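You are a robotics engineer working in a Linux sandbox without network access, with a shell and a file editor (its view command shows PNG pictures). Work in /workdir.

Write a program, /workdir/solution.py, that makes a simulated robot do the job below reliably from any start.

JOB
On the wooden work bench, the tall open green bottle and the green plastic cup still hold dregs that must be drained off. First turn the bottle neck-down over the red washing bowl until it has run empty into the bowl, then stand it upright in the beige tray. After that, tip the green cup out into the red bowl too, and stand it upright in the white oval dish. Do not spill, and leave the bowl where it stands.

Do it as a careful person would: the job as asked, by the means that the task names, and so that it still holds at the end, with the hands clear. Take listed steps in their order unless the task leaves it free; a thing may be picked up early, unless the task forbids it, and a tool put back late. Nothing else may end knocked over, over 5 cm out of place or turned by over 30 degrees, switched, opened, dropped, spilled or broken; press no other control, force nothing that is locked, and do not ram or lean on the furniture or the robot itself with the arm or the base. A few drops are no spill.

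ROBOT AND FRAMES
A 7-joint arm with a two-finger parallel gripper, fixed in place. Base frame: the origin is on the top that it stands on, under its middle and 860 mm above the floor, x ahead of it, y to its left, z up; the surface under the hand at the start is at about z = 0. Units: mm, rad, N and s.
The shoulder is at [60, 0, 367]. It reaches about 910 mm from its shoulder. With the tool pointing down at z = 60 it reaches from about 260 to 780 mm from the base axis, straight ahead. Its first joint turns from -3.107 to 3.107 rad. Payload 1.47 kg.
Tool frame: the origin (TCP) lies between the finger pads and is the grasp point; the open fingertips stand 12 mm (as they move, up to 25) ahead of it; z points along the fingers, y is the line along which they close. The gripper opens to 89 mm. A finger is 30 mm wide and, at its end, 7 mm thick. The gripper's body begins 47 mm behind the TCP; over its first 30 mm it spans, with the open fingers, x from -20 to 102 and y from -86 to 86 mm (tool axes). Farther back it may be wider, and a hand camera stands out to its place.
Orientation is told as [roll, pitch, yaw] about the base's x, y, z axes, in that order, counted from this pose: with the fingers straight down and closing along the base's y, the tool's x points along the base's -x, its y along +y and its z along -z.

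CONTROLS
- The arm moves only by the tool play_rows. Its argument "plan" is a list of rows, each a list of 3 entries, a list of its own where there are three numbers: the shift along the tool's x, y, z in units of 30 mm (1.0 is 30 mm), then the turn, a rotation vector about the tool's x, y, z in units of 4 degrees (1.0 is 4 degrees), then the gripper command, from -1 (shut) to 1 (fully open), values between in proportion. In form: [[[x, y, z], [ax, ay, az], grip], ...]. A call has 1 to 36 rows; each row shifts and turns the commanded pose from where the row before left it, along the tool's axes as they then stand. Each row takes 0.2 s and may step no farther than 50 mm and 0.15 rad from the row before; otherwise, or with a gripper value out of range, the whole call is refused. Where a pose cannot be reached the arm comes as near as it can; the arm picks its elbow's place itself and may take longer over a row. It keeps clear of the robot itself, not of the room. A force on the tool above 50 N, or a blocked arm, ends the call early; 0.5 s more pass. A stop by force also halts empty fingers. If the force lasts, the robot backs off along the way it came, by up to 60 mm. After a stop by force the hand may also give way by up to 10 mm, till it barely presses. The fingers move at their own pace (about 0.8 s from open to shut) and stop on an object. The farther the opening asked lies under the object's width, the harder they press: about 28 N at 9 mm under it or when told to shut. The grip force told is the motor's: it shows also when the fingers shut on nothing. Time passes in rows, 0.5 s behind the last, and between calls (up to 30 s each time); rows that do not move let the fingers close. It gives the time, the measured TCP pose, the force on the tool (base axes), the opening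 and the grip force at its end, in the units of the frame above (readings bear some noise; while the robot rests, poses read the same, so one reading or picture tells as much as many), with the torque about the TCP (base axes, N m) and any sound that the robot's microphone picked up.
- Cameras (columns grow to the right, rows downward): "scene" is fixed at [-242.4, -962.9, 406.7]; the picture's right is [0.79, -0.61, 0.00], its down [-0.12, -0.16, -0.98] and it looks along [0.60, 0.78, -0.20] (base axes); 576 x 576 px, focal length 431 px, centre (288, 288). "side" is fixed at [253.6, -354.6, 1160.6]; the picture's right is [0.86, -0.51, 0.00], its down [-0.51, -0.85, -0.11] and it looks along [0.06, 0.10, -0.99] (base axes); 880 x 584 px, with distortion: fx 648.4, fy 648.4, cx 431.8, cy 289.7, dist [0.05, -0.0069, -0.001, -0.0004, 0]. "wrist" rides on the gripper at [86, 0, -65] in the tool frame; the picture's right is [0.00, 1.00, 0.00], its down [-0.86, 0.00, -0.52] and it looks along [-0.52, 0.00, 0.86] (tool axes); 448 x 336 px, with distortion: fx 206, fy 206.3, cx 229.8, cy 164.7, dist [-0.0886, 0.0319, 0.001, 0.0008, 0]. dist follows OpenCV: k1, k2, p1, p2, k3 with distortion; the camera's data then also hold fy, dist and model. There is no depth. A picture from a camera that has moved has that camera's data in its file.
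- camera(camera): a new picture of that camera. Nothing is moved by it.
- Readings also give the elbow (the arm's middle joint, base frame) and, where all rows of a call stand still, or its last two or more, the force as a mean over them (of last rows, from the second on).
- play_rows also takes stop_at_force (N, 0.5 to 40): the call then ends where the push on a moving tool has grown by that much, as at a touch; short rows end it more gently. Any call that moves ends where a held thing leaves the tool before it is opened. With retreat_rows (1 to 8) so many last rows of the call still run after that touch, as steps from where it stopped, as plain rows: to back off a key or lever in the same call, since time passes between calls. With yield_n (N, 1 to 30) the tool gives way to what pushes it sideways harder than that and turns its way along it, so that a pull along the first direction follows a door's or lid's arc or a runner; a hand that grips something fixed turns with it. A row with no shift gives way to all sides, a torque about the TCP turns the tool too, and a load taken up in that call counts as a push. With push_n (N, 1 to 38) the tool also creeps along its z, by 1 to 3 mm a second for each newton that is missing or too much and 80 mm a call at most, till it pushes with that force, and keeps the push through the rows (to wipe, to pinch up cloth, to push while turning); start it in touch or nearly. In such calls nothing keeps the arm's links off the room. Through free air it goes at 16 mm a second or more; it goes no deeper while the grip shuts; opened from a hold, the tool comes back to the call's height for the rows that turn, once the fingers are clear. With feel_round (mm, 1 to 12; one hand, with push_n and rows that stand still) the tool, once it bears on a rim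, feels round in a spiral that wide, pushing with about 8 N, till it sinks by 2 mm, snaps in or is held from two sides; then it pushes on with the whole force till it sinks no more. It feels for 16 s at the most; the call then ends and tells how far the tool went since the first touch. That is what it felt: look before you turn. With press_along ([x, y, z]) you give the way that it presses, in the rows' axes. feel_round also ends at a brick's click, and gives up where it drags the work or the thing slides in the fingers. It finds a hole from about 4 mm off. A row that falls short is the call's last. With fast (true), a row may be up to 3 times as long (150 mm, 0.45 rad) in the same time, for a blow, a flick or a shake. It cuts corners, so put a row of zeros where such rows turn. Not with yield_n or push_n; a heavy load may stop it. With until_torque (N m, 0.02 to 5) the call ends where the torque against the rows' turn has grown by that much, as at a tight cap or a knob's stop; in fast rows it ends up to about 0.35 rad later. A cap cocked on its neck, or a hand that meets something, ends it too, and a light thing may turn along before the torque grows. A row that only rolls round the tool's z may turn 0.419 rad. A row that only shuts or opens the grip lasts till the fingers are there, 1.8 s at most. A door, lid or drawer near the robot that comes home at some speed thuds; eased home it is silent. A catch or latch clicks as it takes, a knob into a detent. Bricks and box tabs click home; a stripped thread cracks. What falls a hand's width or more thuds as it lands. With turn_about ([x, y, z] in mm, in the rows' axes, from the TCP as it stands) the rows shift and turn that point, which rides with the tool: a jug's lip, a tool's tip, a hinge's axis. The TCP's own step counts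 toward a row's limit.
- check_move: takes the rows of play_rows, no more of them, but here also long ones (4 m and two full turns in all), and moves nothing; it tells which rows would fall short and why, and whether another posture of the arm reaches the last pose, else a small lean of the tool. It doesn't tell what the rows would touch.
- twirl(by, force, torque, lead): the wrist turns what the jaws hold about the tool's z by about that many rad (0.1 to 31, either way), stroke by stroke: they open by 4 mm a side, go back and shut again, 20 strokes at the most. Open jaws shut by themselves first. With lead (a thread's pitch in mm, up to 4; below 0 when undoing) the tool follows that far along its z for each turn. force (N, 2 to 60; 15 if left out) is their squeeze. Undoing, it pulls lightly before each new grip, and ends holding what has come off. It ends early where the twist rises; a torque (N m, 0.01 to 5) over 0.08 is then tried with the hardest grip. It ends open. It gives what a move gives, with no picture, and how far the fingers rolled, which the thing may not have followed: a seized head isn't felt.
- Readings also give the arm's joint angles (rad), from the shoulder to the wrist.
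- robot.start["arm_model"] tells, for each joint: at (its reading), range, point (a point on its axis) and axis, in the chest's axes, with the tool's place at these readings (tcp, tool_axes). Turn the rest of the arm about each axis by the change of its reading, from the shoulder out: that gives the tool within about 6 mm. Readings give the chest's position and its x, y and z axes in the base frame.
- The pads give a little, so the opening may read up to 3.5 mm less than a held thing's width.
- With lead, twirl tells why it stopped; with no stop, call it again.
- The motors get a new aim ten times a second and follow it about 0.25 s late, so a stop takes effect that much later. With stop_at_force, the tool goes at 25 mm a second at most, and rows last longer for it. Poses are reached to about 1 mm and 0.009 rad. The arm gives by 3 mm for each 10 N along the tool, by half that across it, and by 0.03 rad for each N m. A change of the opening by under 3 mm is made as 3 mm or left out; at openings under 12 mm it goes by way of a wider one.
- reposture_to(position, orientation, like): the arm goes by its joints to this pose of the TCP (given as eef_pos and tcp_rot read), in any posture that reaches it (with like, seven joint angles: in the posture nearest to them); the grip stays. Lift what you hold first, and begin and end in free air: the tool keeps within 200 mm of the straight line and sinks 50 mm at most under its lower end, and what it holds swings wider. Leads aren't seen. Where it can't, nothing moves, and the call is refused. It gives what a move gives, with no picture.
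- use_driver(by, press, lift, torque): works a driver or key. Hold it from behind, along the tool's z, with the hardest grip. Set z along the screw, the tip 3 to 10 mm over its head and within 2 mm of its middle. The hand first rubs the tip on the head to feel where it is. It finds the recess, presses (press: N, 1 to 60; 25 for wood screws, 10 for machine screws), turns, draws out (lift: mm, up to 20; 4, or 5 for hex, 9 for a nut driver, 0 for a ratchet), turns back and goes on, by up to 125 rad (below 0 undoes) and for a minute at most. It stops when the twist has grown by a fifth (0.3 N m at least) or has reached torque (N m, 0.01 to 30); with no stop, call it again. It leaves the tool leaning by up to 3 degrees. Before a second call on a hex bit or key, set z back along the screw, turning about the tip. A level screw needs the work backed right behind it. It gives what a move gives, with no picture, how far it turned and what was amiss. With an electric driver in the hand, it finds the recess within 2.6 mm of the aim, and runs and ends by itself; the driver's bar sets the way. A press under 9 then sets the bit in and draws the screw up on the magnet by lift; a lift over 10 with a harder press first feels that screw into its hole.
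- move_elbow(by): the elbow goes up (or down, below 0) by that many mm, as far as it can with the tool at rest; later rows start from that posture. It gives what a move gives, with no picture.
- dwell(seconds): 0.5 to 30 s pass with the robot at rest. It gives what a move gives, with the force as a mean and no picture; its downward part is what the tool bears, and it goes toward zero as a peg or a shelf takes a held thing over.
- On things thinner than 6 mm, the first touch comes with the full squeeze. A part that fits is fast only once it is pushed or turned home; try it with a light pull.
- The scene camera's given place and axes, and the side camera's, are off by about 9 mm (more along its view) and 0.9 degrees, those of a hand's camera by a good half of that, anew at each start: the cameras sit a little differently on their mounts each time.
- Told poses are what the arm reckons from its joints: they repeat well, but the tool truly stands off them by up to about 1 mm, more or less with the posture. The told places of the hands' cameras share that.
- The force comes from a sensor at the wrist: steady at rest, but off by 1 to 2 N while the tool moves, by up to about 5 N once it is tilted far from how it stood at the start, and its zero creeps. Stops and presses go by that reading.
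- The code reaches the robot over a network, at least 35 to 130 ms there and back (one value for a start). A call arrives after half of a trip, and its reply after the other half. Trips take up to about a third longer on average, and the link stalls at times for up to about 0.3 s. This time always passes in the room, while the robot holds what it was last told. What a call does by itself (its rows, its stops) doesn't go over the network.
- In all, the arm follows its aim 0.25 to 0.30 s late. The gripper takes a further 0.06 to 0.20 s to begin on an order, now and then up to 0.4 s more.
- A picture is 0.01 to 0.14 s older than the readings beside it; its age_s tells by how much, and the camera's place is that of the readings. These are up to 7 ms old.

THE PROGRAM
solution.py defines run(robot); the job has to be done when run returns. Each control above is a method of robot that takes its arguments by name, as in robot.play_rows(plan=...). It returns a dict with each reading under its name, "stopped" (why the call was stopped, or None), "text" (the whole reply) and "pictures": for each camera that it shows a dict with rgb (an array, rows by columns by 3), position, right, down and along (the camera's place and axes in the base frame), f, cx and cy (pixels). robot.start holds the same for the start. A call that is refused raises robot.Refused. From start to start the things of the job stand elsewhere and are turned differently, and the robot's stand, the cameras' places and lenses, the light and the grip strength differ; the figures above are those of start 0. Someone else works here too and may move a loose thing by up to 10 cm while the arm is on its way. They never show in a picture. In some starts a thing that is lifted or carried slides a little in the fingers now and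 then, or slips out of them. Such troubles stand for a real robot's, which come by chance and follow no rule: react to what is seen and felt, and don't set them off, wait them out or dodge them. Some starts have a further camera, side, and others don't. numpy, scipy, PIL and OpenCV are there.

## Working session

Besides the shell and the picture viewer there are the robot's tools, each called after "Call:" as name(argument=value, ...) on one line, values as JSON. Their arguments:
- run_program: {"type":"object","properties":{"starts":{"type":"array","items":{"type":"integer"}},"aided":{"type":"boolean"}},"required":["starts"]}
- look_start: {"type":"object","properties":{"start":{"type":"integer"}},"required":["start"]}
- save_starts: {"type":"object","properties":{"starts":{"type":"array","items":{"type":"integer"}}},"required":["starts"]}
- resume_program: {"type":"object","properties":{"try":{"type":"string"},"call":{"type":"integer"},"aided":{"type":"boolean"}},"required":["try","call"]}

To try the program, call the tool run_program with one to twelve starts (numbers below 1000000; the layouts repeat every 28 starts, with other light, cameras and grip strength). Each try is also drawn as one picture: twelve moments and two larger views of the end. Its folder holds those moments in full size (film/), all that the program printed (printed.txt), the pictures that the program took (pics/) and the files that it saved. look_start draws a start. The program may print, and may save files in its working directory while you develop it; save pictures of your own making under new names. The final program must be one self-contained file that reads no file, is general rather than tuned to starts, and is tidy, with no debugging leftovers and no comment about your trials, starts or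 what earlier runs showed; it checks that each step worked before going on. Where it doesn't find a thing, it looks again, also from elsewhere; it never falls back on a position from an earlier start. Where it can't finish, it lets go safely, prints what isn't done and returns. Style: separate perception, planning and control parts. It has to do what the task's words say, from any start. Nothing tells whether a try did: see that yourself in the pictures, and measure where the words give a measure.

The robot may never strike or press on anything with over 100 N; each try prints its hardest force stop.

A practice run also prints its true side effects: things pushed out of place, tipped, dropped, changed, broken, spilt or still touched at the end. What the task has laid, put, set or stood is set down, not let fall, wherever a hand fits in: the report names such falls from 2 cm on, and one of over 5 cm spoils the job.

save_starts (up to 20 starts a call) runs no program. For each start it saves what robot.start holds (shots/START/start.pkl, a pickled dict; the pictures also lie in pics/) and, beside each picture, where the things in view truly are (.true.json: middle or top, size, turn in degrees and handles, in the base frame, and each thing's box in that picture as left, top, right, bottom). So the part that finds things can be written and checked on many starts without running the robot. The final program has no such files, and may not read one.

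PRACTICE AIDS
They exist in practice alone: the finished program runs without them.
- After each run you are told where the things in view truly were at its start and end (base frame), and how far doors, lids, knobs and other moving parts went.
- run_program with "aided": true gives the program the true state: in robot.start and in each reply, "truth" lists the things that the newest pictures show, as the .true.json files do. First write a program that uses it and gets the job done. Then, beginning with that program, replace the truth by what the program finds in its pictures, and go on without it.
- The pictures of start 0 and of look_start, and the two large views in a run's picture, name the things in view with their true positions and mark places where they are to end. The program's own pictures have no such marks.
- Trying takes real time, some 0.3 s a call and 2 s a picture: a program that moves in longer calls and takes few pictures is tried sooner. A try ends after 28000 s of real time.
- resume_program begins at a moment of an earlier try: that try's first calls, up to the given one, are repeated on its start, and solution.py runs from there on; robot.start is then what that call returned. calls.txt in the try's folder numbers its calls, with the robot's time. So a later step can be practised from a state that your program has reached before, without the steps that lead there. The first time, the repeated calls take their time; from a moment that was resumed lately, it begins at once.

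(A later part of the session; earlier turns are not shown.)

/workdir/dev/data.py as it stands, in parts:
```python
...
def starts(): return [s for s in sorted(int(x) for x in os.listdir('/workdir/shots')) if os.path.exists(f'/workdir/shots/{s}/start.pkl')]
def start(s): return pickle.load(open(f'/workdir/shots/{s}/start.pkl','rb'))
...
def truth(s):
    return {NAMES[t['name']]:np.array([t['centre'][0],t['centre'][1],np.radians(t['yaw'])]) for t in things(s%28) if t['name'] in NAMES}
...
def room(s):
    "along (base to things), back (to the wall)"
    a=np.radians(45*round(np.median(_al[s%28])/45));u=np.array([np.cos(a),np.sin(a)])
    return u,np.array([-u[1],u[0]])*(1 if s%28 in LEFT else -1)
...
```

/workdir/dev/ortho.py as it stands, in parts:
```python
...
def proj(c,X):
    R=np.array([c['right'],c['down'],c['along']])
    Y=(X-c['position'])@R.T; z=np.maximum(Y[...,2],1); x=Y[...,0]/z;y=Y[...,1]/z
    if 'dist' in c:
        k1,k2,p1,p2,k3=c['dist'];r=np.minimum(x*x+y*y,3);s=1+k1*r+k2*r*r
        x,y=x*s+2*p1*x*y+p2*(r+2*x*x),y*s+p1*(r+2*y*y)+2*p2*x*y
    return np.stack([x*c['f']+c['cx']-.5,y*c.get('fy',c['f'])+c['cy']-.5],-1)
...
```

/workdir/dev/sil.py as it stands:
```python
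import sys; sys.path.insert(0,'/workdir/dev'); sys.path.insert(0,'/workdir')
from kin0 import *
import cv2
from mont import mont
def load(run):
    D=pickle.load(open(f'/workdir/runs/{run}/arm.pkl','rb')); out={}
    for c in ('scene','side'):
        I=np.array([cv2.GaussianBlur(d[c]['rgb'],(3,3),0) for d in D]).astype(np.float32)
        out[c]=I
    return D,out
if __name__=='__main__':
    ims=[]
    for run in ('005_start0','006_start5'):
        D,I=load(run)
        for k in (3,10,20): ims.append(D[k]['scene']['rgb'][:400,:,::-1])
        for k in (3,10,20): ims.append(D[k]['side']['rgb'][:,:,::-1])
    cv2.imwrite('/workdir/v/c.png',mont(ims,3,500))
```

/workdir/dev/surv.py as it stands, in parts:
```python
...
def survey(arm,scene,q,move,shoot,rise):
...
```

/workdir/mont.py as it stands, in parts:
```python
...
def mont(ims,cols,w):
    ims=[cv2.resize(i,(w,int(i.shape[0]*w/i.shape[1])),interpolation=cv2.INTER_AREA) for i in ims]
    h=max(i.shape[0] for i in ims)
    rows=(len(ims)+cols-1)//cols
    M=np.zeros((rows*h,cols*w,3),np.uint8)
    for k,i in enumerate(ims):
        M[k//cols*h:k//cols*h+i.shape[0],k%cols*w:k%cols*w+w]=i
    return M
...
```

```bash
cd /workdir; cat dev/src.py dev/data.py dev/surv.py dev/bdir.py dev/ortho.py solution.py mont.py; for s in 1 7 11 12 17; do cat runs/008_start$s/log.txt; done
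```

```text
import glob
for _f in sorted(glob.glob('/workdir/parts/*.py')): exec(compile(open(_f).read(),_f,'exec'))
np.set_printoptions(precision=2,suppress=True,linewidth=200)
import os,json,pickle,numpy as np
NAMES={'toilet cleaner bottle':'bottle','washing bowl':'bowl','welcome tray':'tray','dosing cup':'cup','soap dish':'dish'}
def starts(): return [s for s in sorted(int(x) for x in os.listdir('/workdir/shots')) if os.path.exists(f'/workdir/shots/{s}/start.pkl')]
def start(s): return pickle.load(open(f'/workdir/shots/{s}/start.pkl','rb'))
def things(s): return json.load(open(f'/workdir/shots/{s}/pics/000_scene.true.json'))['things']
def truth(s):
    return {NAMES[t['name']]:np.array([t['centre'][0],t['centre'][1],np.radians(t['yaw'])]) for t in things(s%28) if t['name'] in NAMES}
LEFT={0,2,12,14,20,22,23,24,26}
_al=pickle.load(open('/workdir/dev/along.pkl','rb'))
def room(s):
    "along (base to things), back (to the wall)"
    a=np.radians(45*round(np.median(_al[s%28])/45));u=np.array([np.cos(a),np.sin(a)])
    return u,np.array([-u[1],u[0]])*(1 if s%28 in LEFT else -1)
if __name__=='__main__':
    for s in range(28):
        if s==18: continue
        u,v=room(s); f=lambda p:f'({p[:2]@u:4.0f},{p[:2]@v:4.0f})'
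        print(s,'L' if s in LEFT else 'R',*[k+f(p) for k,p in truth(s).items()])
import sys; sys.path.insert(0,'/workdir/dev')
from src import *
import data,pickle,time
VIEWS=[((400,70),(330,-10,540),0),((720,70),(650,30,530),np.pi/2),((520,110),(520,-300,450),None),((380,60),(620,120,500),None)]
def survey(arm,scene,q,move,shoot,rise):
    rng=np.random.default_rng(0);space=Space(arm,scene);router=Router(space,rng)
    if arm.balls(q)[:,2][arm.links==HAND].min()<TALLEST+20: q=rise()
    for t,e,spin in VIEWS:
        t0=time.time()
        route=router.to_view(q,scene.place(*t,40),scene.place(*e),None if spin is None else bearing(scene.along)+spin)
        if route is None: print('no view');continue
        print('  ',len(route),route[-1],round(float(joint_distance(q,route[-1])),1),space.room(route[-1]).round(),round(time.time()-t0,1))
        q=move(route);shoot()
def run(robot):
    T={data.NAMES[t['name']]:t['centre'] for t in robot.start['truth'] if t['name'] in data.NAMES}
    s=min([k for k in range(28) if k!=18],key=lambda k:sum(np.abs(data.truth(k)[n][:2]-T[n][:2]).sum() for n in T))
    u,v=data.room(s);scene=Scene(np.r_[u,0],np.r_[v,0]);arm=Arm(robot.start);d=Driver(robot,arm)
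    shots=[dict(cam=c,pic=p,q=d.joints,truth=robot.start['truth']) for c,p in robot.start['pictures'].items()]
    def move(route):
        r=d.travel(route); print('   ->',r,np.abs(d.joints-route[-1]).max().round(2),np.linalg.norm(arm.balls(d.joints)-arm.balls(route[-1]),axis=1).max().round(),d.reply['time_s']); return d.joints
    def shoot(c='wrist'):
        r=robot.camera(camera=c);shots.append(dict(cam=c,pic=r['pictures'][c],q=d.joints,truth=r['truth']))
    def rise():
        print(d.follow([shifted(d.pose,[0,0,340-d.pose[2,3]])]));return d.joints
    survey(arm,scene,d.joints,move,shoot,rise);shoot('scene')
    pickle.dump(dict(shots=shots,start=robot.start),open('survey.pkl','wb'))
if __name__=='__main__':
    for s in (0,1,11,12,17):
        st=data.start(s);arm=Arm(st);u,v=data.room(s);q=np.array(st['joint angles']);print(s,q)
        def rise():
            x=q
            for z in np.arange(10,160,10): x=x+arm.step(x,shifted(arm.tool(q),[0,0,z]))
            print('rise',x,Space(arm,Scene(np.r_[u,0],np.r_[v,0])).room(x));return x
        survey(arm,Scene(np.r_[u,0],np.r_[v,0]),q,lambda r:r[-1],lambda:0,rise)
from ortho import *
import data
from scipy import ndimage as ndi
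def rays(c,uv):
    K=np.array([[c['f'],0,c['cx']-.5],[0,c.get('fy',c['f']),c['cy']-.5],[0,0,1]])
    xy=cv2.undistortPoints(uv.reshape(-1,1,2).astype(float),K,np.array(c.get('dist',np.zeros(5)),float)).reshape(-1,2)
    return np.c_[xy,np.ones(len(xy))]@np.array([c['right'],c['down'],c['along']])
def hist(c):
    L=cv2.createLineSegmentDetector().detect(cv2.cvtColor(c['rgb'],cv2.COLOR_RGB2GRAY))[0].reshape(-1,4)
    n=np.cross(rays(c,L[:,:2]),rays(c,L[:,2:]));w=np.linalg.norm(n,axis=1);n/=w[:,None]
    a=np.degrees(np.arctan2(n[:,0],-n[:,1]))%180
    w=w*(np.abs(n[:,2])>.1)*(np.abs(n[:,2])<.97)*(w>.04)
    return ndi.gaussian_filter1d(np.bincount(a.round().astype(int)%180,w,180),1.5,mode='wrap')
out={}
for s in data.starts():
    d=data.start(s);H={c:hist(p) for c,p in d['pictures'].items()}
    h=H['scene']+H['wrist'];f=h[:90]+h[90:];k=f.argmax()
    far=np.abs((np.arange(90)-k+45)%90-45)>8
    T=data.truth(s)
    hs=H['side'];b=np.arctan2(T['tray'][1]+T['bowl'][1],T['tray'][0]+T['bowl'][0])
    ks=(hs[:90]+hs[90:]).argmax();c=[ks+90*i for i in range(-2,3)];along=min(c,key=lambda a:abs(a-np.degrees(b)))
    out.setdefault(s%28,[]).append(along)
    print(s,(k,k+90)[int(h[k+90]>h[k])],round(f[far].max()/f[k],2),round(min(h[k],h[k+90])/max(h[k],h[k+90]),2),along,round(np.degrees(b)),end=' | ')
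pickle.dump(out,open('along.pkl','wb'))
from sil import *
def proj(c,X):
    R=np.array([c['right'],c['down'],c['along']])
    Y=(X-c['position'])@R.T; z=np.maximum(Y[...,2],1); x=Y[...,0]/z;y=Y[...,1]/z
    if 'dist' in c:
        k1,k2,p1,p2,k3=c['dist'];r=np.minimum(x*x+y*y,3);s=1+k1*r+k2*r*r
        x,y=x*s+2*p1*x*y+p2*(r+2*x*x),y*s+p1*(r+2*y*y)+2*p2*x*y
    return np.stack([x*c['f']+c['cx']-.5,y*c.get('fy',c['f'])+c['cy']-.5],-1)
def ortho(c,xs,ys,z):
    X=np.stack(list(np.meshgrid(xs,ys))+[np.full((len(ys),len(xs)),z)],-1)
    uv=proj(c,X).astype(np.float32)
    return cv2.remap(c['rgb'],uv[...,0],uv[...,1],cv2.INTER_LINEAR)
if __name__=='__main__':
    ims=[]
    for s,c in ((0,'side'),(2,'side'),(25,'side'),(27,'side'),(9,'side'),(24,'side'),(16,'side'),(20,'side')):
        d=pickle.load(open(f'/workdir/shots/{s}/start.pkl','rb'))
        im=ortho(d['pictures'][c],np.arange(-250,200.),np.arange(225,-225.,-1),100.)[:,:,::-1].copy()
        for x in range(-200,200,50): cv2.line(im,(x+250,0),(x+250,450),(0,255,255) if x else (0,0,255))
        for y in range(-200,201,50): cv2.line(im,(0,225-y),(450,225-y),(0,255,255) if y else (0,0,255))
        ims.append(im)
    cv2.imwrite('/workdir/v/c.png',mont(ims,4,400))
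import sys; sys.path.insert(0,'/workdir/dev')
import io,contextlib
def run(robot):
    import surv
    with open('log.txt','w') as f, contextlib.redirect_stdout(f): surv.run(robot)
import pickle,os,numpy as np,cv2,sys
def mont(ims,cols,w):
    ims=[cv2.resize(i,(w,int(i.shape[0]*w/i.shape[1])),interpolation=cv2.INTER_AREA) for i in ims]
    h=max(i.shape[0] for i in ims)
    rows=(len(ims)+cols-1)//cols
    M=np.zeros((rows*h,cols*w,3),np.uint8)
    for k,i in enumerate(ims):
        M[k//cols*h:k//cols*h+i.shape[0],k%cols*w:k%cols*w+w]=i
    return M
if __name__=='__main__':
  for cam,cols,w,n in (('side',3,600,9),('scene',3,576,9),('wrist',4,448,16)):
    S=[s for s in range(28) if os.path.exists(f'shots/{s}/start.pkl')]
    for k in range(0,len(S),n):
        ims=[]
        for s in S[k:k+n]:
            d=pickle.load(open(f'shots/{s}/start.pkl','rb'))
            im=d['pictures'][cam]['rgb'][:,:,::-1].copy()
            cv2.putText(im,str(s),(5,30),0,1,(0,0,255),2)
            ims.append(im)
        cv2.imwrite(f'v/{cam}{k//n}.png',mont(ims,cols,w))
   1 [ 0.54 -1.36  0.36  2.71  0.25  1.24 -0.12] 1.6 41.0 0.1
   -> None 0.01 3.0 4.0
   1 [ 0.32  0.39  0.35  1.31  0.19  1.32 -1.64] 2.6 101.0 0.1
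   -> None 0.05 4.0 8.7
   1 [ 0.96  0.4   0.62  1.34 -0.56  1.74 -0.71] 0.8 114.0 0.1
   -> None 0.01 2.0 11.6
   1 [ 0.61  0.24  0.21  1.41 -0.16  1.69  0.68] 0.7 133.0 0.1
   -> None 0.01 1.0 14.9
   1 [ 0.29 -1.46  0.44  2.69  0.46  1.33 -0.33] 1.9 41.0 0.2
   -> the arm took another posture 0.17 55.0 4.6
   1 [ 0.32  0.39  0.35  1.31  0.19  1.32 -1.64] 2.6 101.0 0.1
   -> None 0.03 3.0 9.3
   1 [ 0.95  0.4   0.64  1.34 -0.57  1.75 -0.71] 0.8 116.0 0.1
   -> None 0.02 2.0 11.4
   1 [ 0.61  0.24  0.21  1.41 -0.16  1.69  0.68] 0.7 133.0 0.1
   -> None 0.0 1.0 14.8
None
   1 [-0.24 -1.38 -0.3   2.67 -0.59  1.41  0.21] 0.7 41.0 0.1
   -> None 0.02 7.0 4.6
   2 [ 1.4  -0.86 -1.8   1.   -0.58  1.6  -1.43] 2.8 79.0 0.4
   -> the arm took another posture 1.39 385.0 6.2
   1 [ 0.05 -0.04 -0.13  1.98 -0.7   1.39  0.34] 1.4 79.0 0.1
   -> None 0.03 2.0 10.0
   1 [-0.35  0.29 -0.89  1.42  0.22  1.65 -0.25] 1.1 150.0 0.1
   -> None 0.03 3.0 13.5
   1 [-1.62 -1.22  0.1   2.63  0.57  1.46 -0.69] 1.2 38.0 0.2
   -> None 0.01 3.0 4.4
   1 [-1.61  0.41  0.71  1.42  0.23  1.25 -1.6 ] 2.4 130.0 0.1
   -> None 0.04 6.0 9.9
   1 [-1.85  0.17  0.33  1.67  0.51  1.47  0.04] 0.7 96.0 0.1
   -> None 0.11 8.0 13.5
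   1 [-1.3   0.16  0.76  1.52 -0.17  1.61  0.14] 0.7 142.0 0.1
   -> None 0.08 6.0 16.1
   1 [ 0.08 -1.41  0.09  2.75 -0.14  1.29  0.16] 2.1 50.0 0.1
   -> refused: it found no way there; nothing moved 1.99 475.0 0.0
   2 [-0.84  0.51  0.82  1.27 -0.06  1.35 -1.5 ] 1.7 96.0 0.4
   -> None 0.02 2.0 8.6
   1 [-0.44  0.38  1.28  1.57 -0.69  1.73 -0.55] 0.8 123.0 0.1
   -> None 0.03 6.0 10.9
   1 [-0.58  0.37  0.74  1.31 -0.41  1.83  1.01] 0.7 123.0 0.1
   -> None 0.08 7.0 14.6
```

```bash
cd /workdir; for s in 20 25 34 42 49; do echo $s; cat runs/008_start$s/log.txt; done; cat > dev/showsurv.py <<'E'
import sys;sys.path.insert(0,'/workdir');from mont import mont
import pickle,cv2,numpy as np
for name,S in (('a',(1,7,11,12,17)),('b',(20,25,34,42,49))):
    ims=[]
    for s in S:
        d=pickle.load(open(f'/workdir/runs/008_start{s}/survey.pkl','rb'))
        for sh in d['shots'][3:7]:
            im=sh['pic']['rgb'][:,:,::-1].copy();cv2.putText(im,str(s),(5,25),0,.8,(0,0,255),2);ims.append(im)
    cv2.imwrite(f'/workdir/v/{name}.png',mont(ims,4,448))
E
python dev/showsurv.py
```

```text
20
   1 [ 0.43 -1.65 -0.43  2.59 -0.87  1.78  1.12] 1.8 37.0 0.1
   -> the arm took another posture 0.4 131.0 6.7
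   1 [ 1.37 -1.17 -1.32  1.13 -0.9   1.66 -1.16] 2.3 116.0 0.1
   -> the arm took another posture 1.3 345.0 9.0
   1 [ 0.36 -0.86 -1.53  1.75 -0.15  1.33  0.1 ] 0.8 79.0 0.1
   -> None 0.01 2.0 12.0
   1 [ 1.48 -0.79 -1.69  1.22 -0.5   1.9  -0.49] 1.3 125.0 0.1
   -> None 0.02 3.0 16.3
25
   1 [ 0.67 -1.32  0.3   2.72  0.13  1.22 -0.01] 2.1 44.0 0.1
   -> None 0.0 2.0 4.0
   1 [ 0.32  0.39  0.35  1.31  0.19  1.32 -1.64] 2.6 101.0 0.1
   -> None 0.02 3.0 9.4
   1 [ 0.91  0.41  0.7   1.34 -0.59  1.76 -0.69] 0.8 120.0 0.1
   -> None 0.01 2.0 11.4
   1 [ 0.55  0.24  0.28  1.41 -0.18  1.69  0.7 ] 0.7 132.0 0.1
   -> None 0.01 2.0 14.0
34
   1 [ 0.78 -1.44 -0.18  2.7  -0.62  1.54  0.54] 1.4 42.0 0.1
   -> None 0.02 5.0 6.0
   3 [ 2.26 -1.01 -1.55  0.96 -0.84  1.76 -1.54] 2.7 52.0 0.3
   -> the arm took another posture 1.02 322.0 9.1
   1 [ 1.55  0.08 -0.92  1.77 -0.42  1.45 -0.4 ] 1.1 109.0 0.1
   -> None 0.07 5.0 11.9
   1 [ 0.89  0.35 -1.24  1.49  0.21  1.66  0.15] 0.9 145.0 0.1
   -> None 0.06 9.0 13.8
42
   2 [ 0.11 -1.36 -0.16  2.71 -0.02  1.27  0.04] 2.1 58.0 0.2
   -> None 0.01 3.0 5.7
   1 [ 0.61  0.59 -1.22  1.38  1.03  1.62 -1.99] 3.0 127.0 0.1
   -> None 0.08 13.0 10.7
   1 [-0.01  0.58 -1.22  1.71  1.16  2.03 -1.5 ] 0.7 48.0 0.1
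   -> None 0.01 2.0 12.3
   1 [ 0.58  0.68 -1.08  1.03  0.74  2.12 -1.42] 0.9 124.0 0.1
   -> None 0.07 9.0 14.0
49
   1 [ 0.63 -1.33  0.32  2.71  0.17  1.22 -0.04] 1.6 42.0 0.1
   -> None 0.01 2.0 3.8
   1 [ 0.32  0.39  0.35  1.31  0.19  1.32 -1.64] 2.6 101.0 0.1
   -> None 0.06 5.0 8.5
   1 [ 0.97  0.39  0.62  1.34 -0.56  1.74 -0.71] 0.8 114.0 0.1
   -> None 0.01 2.0 10.6
   1 [ 0.62  0.24  0.2   1.41 -0.16  1.69  0.68] 0.7 133.0 0.1
   -> None 0.01 1.0 13.3
```

View /workdir/v/a.png

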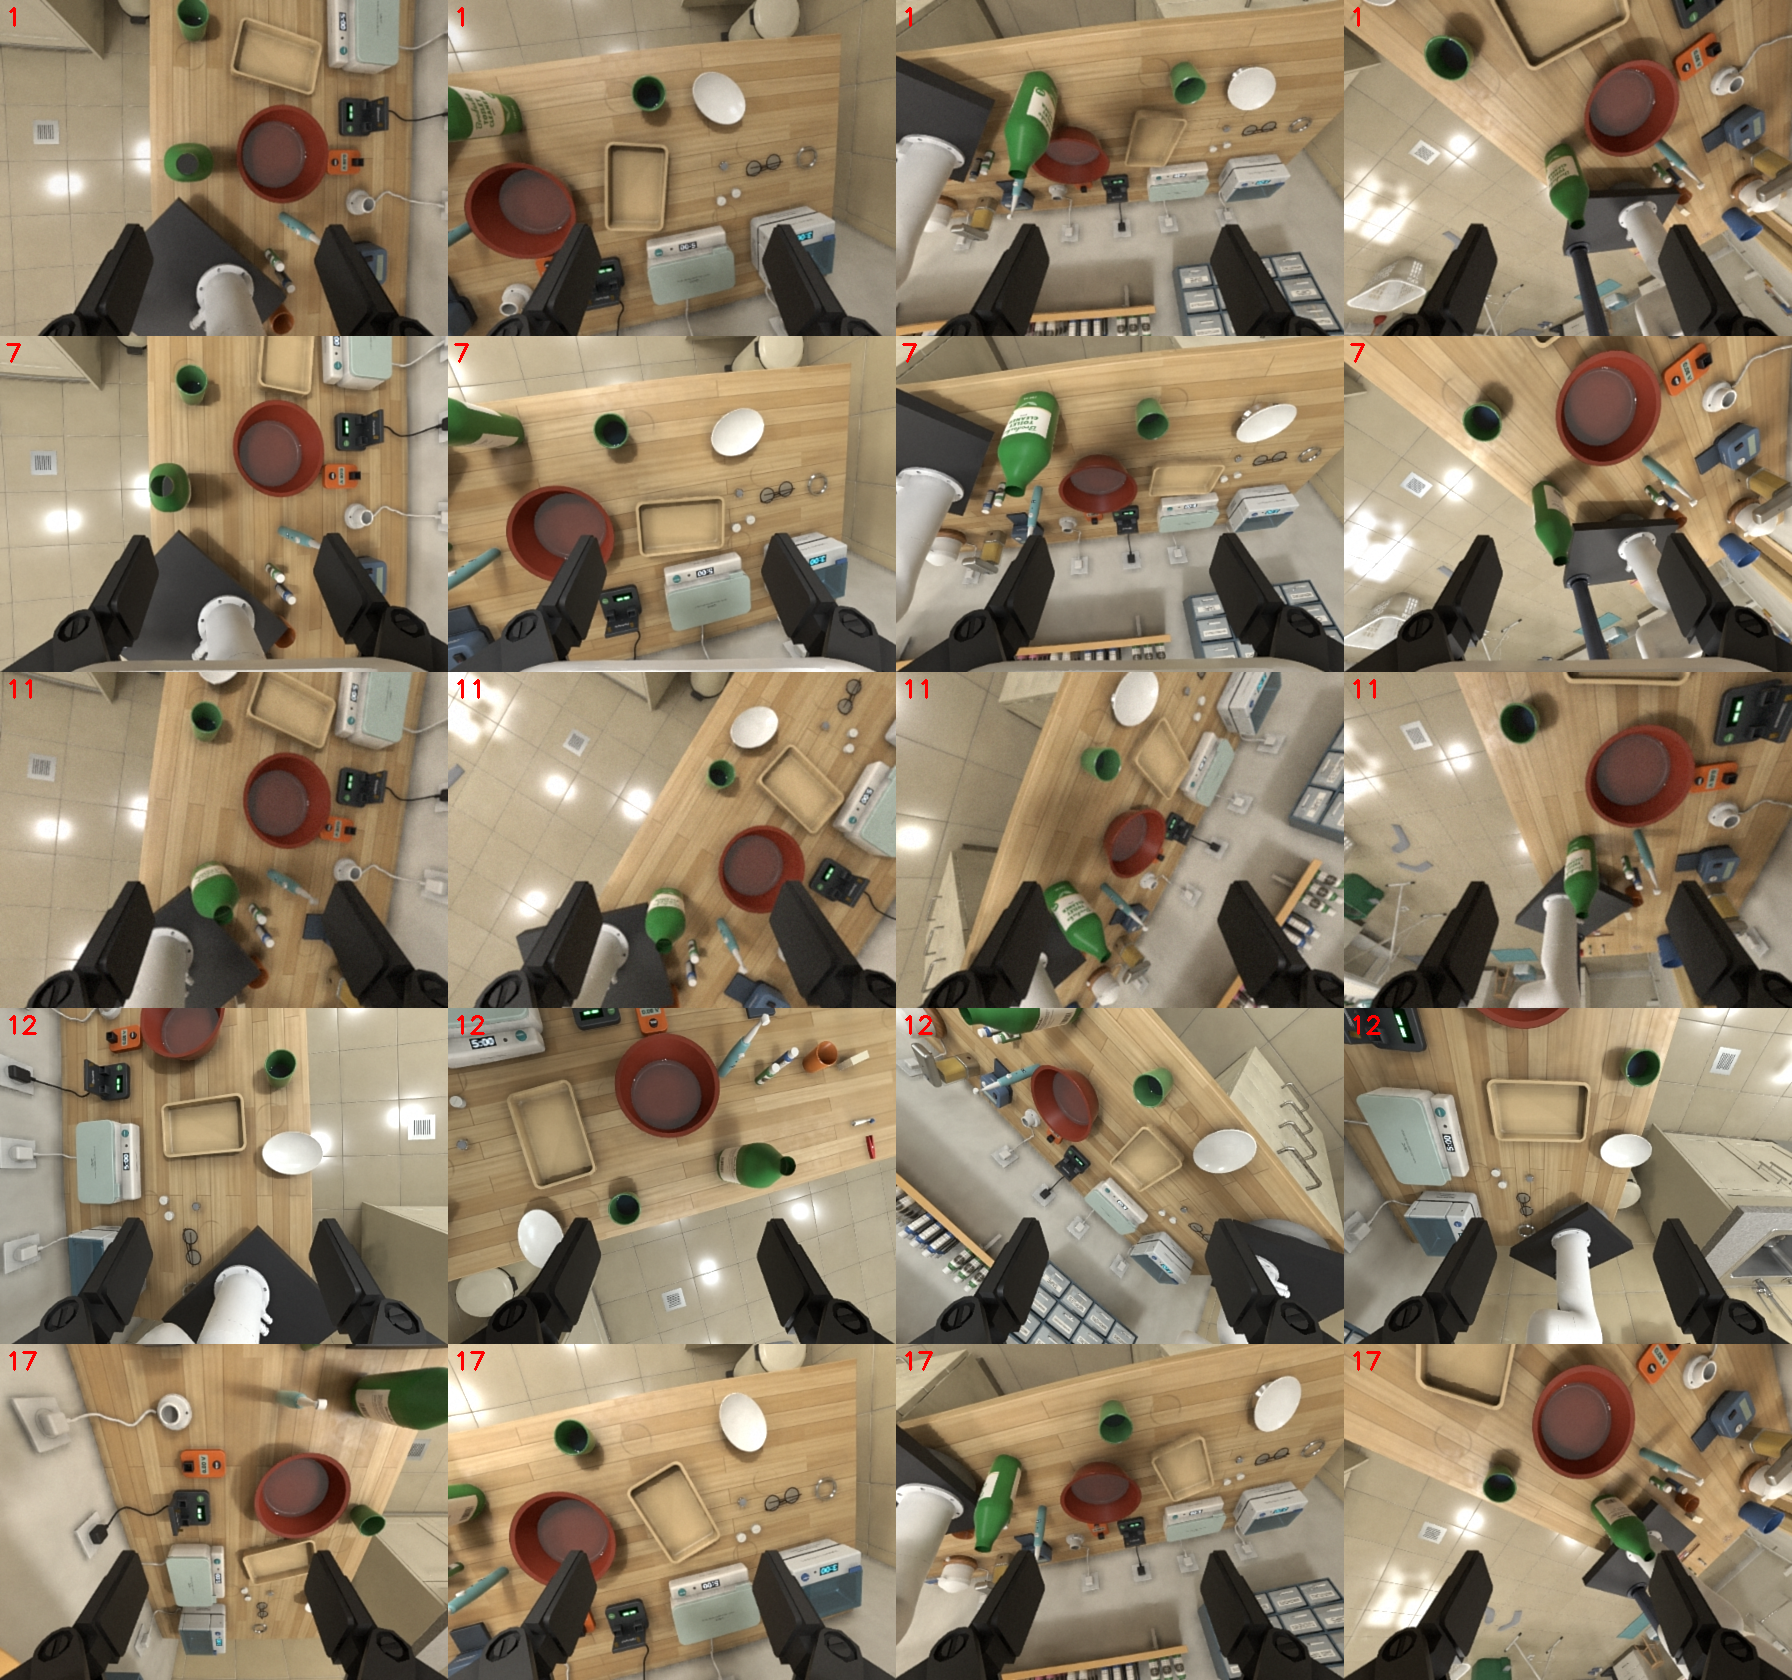

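View /workdir/v/b.png

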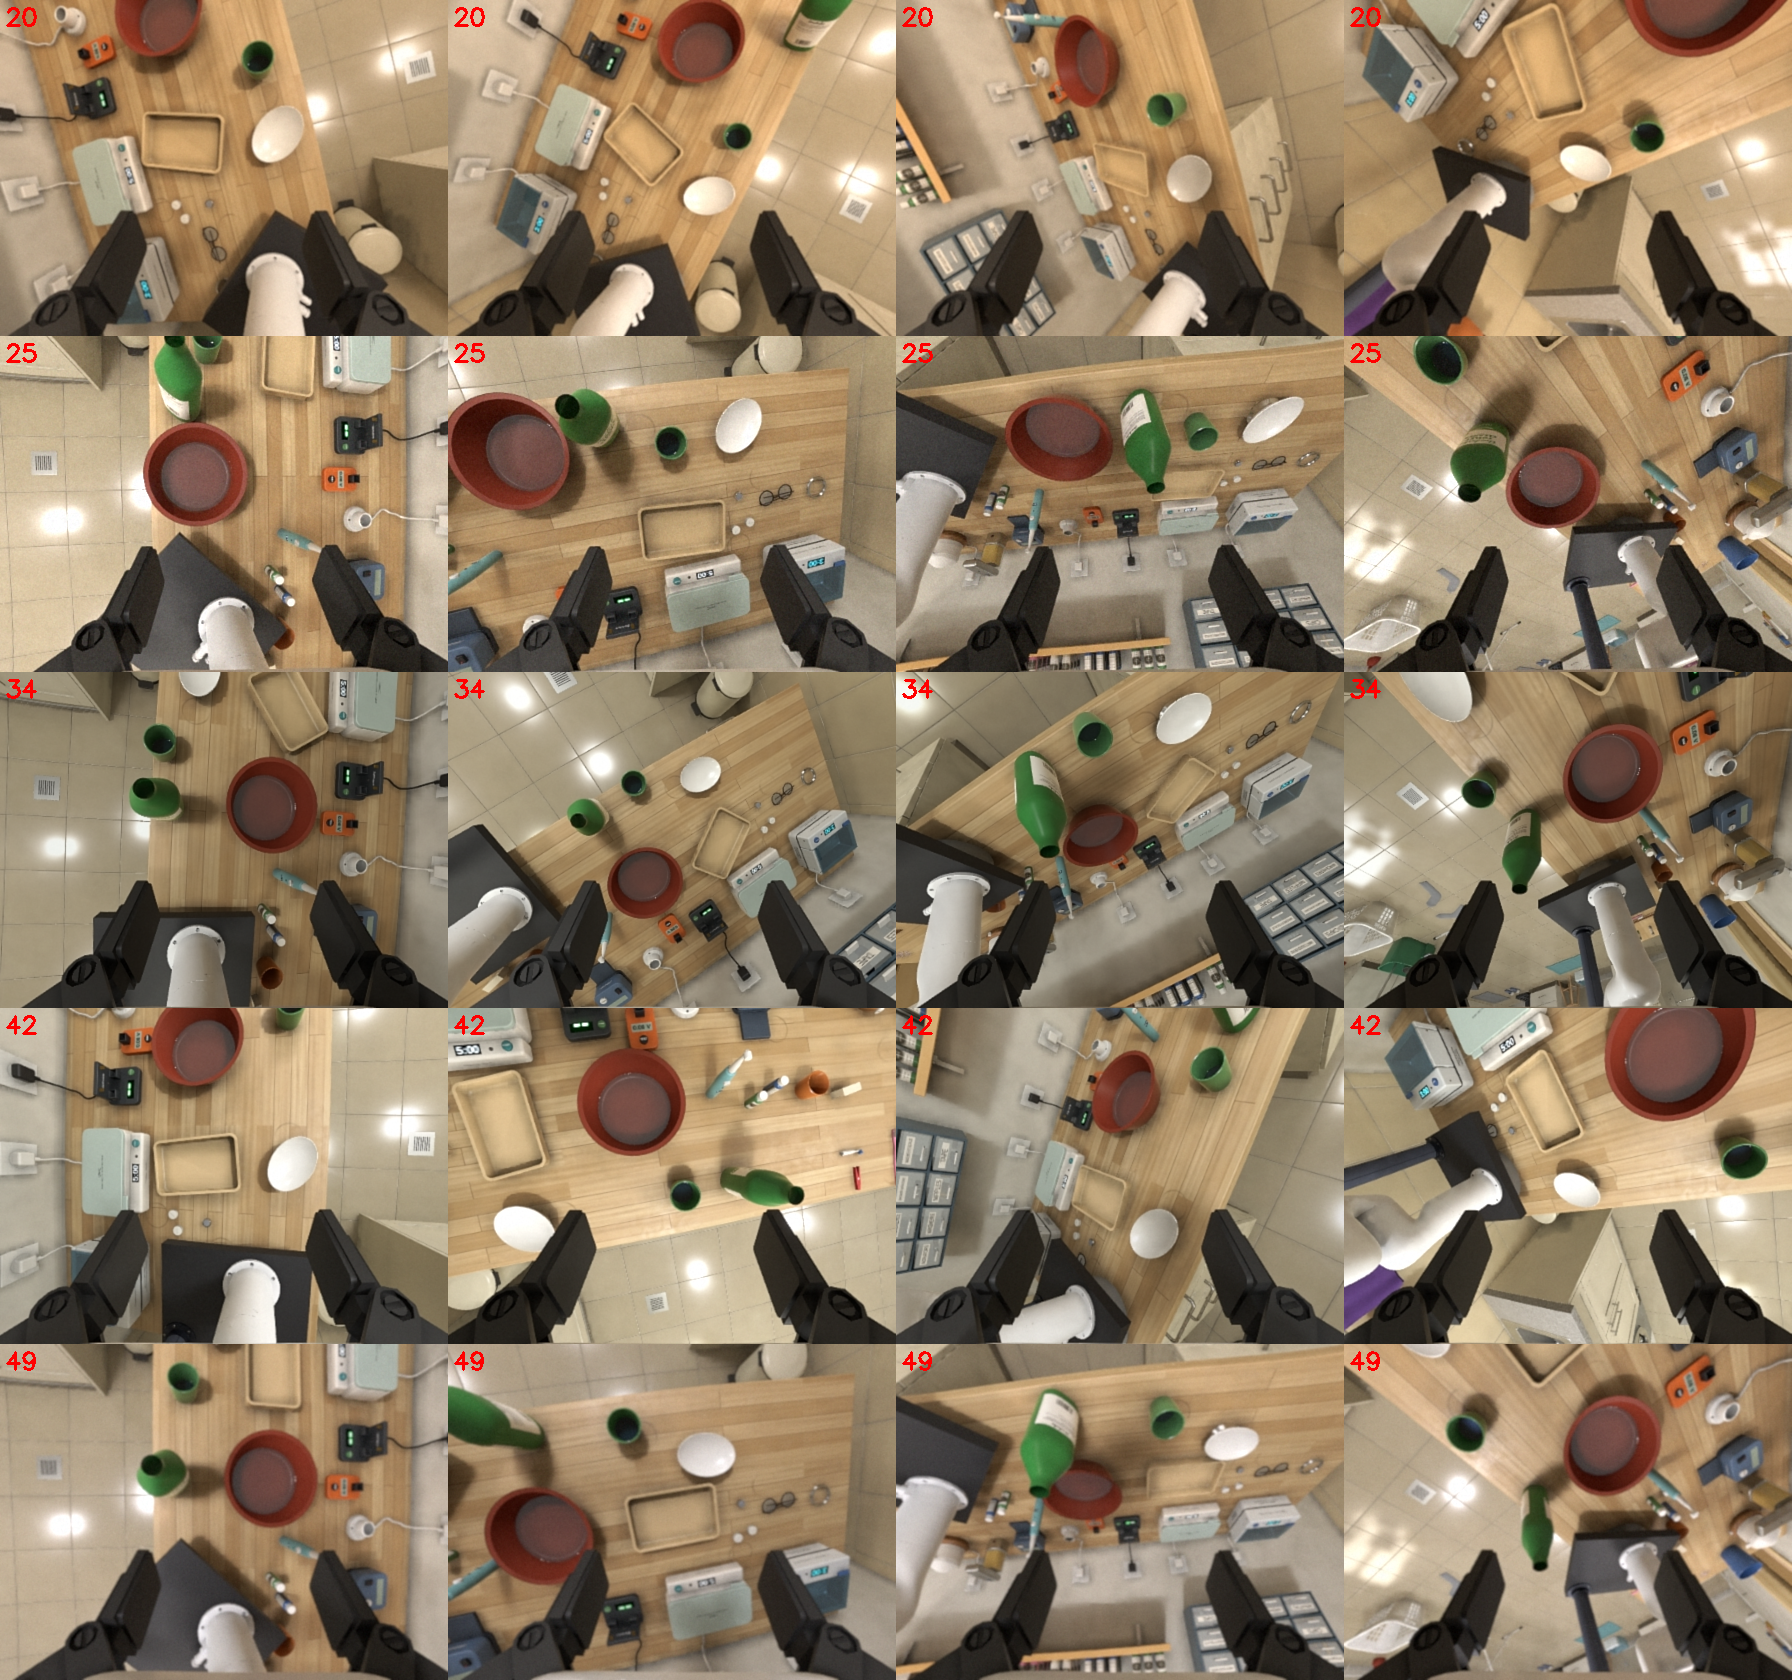

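```bash
cd /workdir/dev; cat > t.py <<'E'
import data,pickle,numpy as np,cv2,sys
from ortho import proj
sys.path.insert(0,'/workdir');from mont import mont
o=[]
for s in data.starts():
    d=data.start(s);u,v=data.room(s);p=np.array(d['pictures']['scene']['position']);q=np.array(d['pictures']['side']['position'])
    o.append((s,int(p[:2]@u),int(p[:2]@v),int(p[2]),int(q[:2]@u),int(q[:2]@v),int(q[2])))
o=np.array(o);print(o[np.argsort(-o[:,2])][:10]);print(o.min(0),o.max(0))
d=pickle.load(open('/workdir/runs/008_start1/survey.pkl','rb'));p=d['shots'][4]['pic'];print({k:v for k,v in p.items() if k!='rgb'});print(d['shots'][4]['truth'][:3])
ims=[]
for s in (1,20,49):
  d=pickle.load(open(f'/workdir/runs/008_start{s}/survey.pkl','rb'));T=data.truth(s)
  for n,k,r in (('tray',4,60),('tray',5,60),('dish',4,40),('dish',5,40),('cup',5,30)):
    p=d['shots'][k]['pic'];c=proj(p,np.r_[T[n][:2],35])
    ims.append(cv2.resize(cv2.getRectSubPix(p['rgb'],(2*r,2*r),tuple(c))[...,::-1],(320,320),interpolation=cv2.INTER_CUBIC))
cv2.imwrite('/workdir/v/a.png',mont(ims,5,320))
E
python t.py
```

```text
[[   7 1324  471  556  392  -49 1154]
 [  37 1168  443  568  252   85 1470]
 [  40 1283  368  592  615  -48 1172]
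 [  54 1319  215  562  740  -60 1143]
 [  36 1301  130  485  546  -68 1081]
 [  22 1315  117  557  767  -78 1433]
 [  21 1323 -201  445  386  -17 1105]
 [   1 1231 -381  519  355   44 1155]
 [  49 1188 -398  501  686  264 1045]
 [  50 1099 -471  561  903  -21 1399]]
[    0    14 -1444   363   195  -161  1028] [  81 1367  471  762  903  440 1475]
{'position': array([481.7, 439. , 526.4]), 'right': array([0.789, 0.596, 0.149]), 'down': array([ 0.561, -0.798,  0.221]), 'along': array([ 0.251, -0.091, -0.964]), 'f': 206.0, 'cx': 229.8, 'cy': 164.7, 'fy': 206.3, 'dist': array([-0.089,  0.032,  0.001,  0.001,  0.   ]), 'model': 'radial', 'age_s': 0.036}
[{'name': 'toilet cleaner bottle', 'centre': [212.0, 252.0, 132.0], 'size': [88.0, 70.0, 263.0], 'yaw': 136.0, 'tilt': 0, 'foot_top_z': [0.0, 263.0]}, {'name': 'washing bowl', 'centre': [375.0, 108.0, 40.0], 'size': [232.0, 232.0, 81.0], 'yaw': 33.0, 'tilt': 0, 'foot_top_z': [0.0, 81.0]}, {'name': 'welcome tray', 'centre': [556.0, 283.0, 18.0], 'size': [220.0, 140.0, 35.0], 'yaw': 123.0, 'tilt': 0, 'foot_top_z': [0.0, 35.0]}]
```

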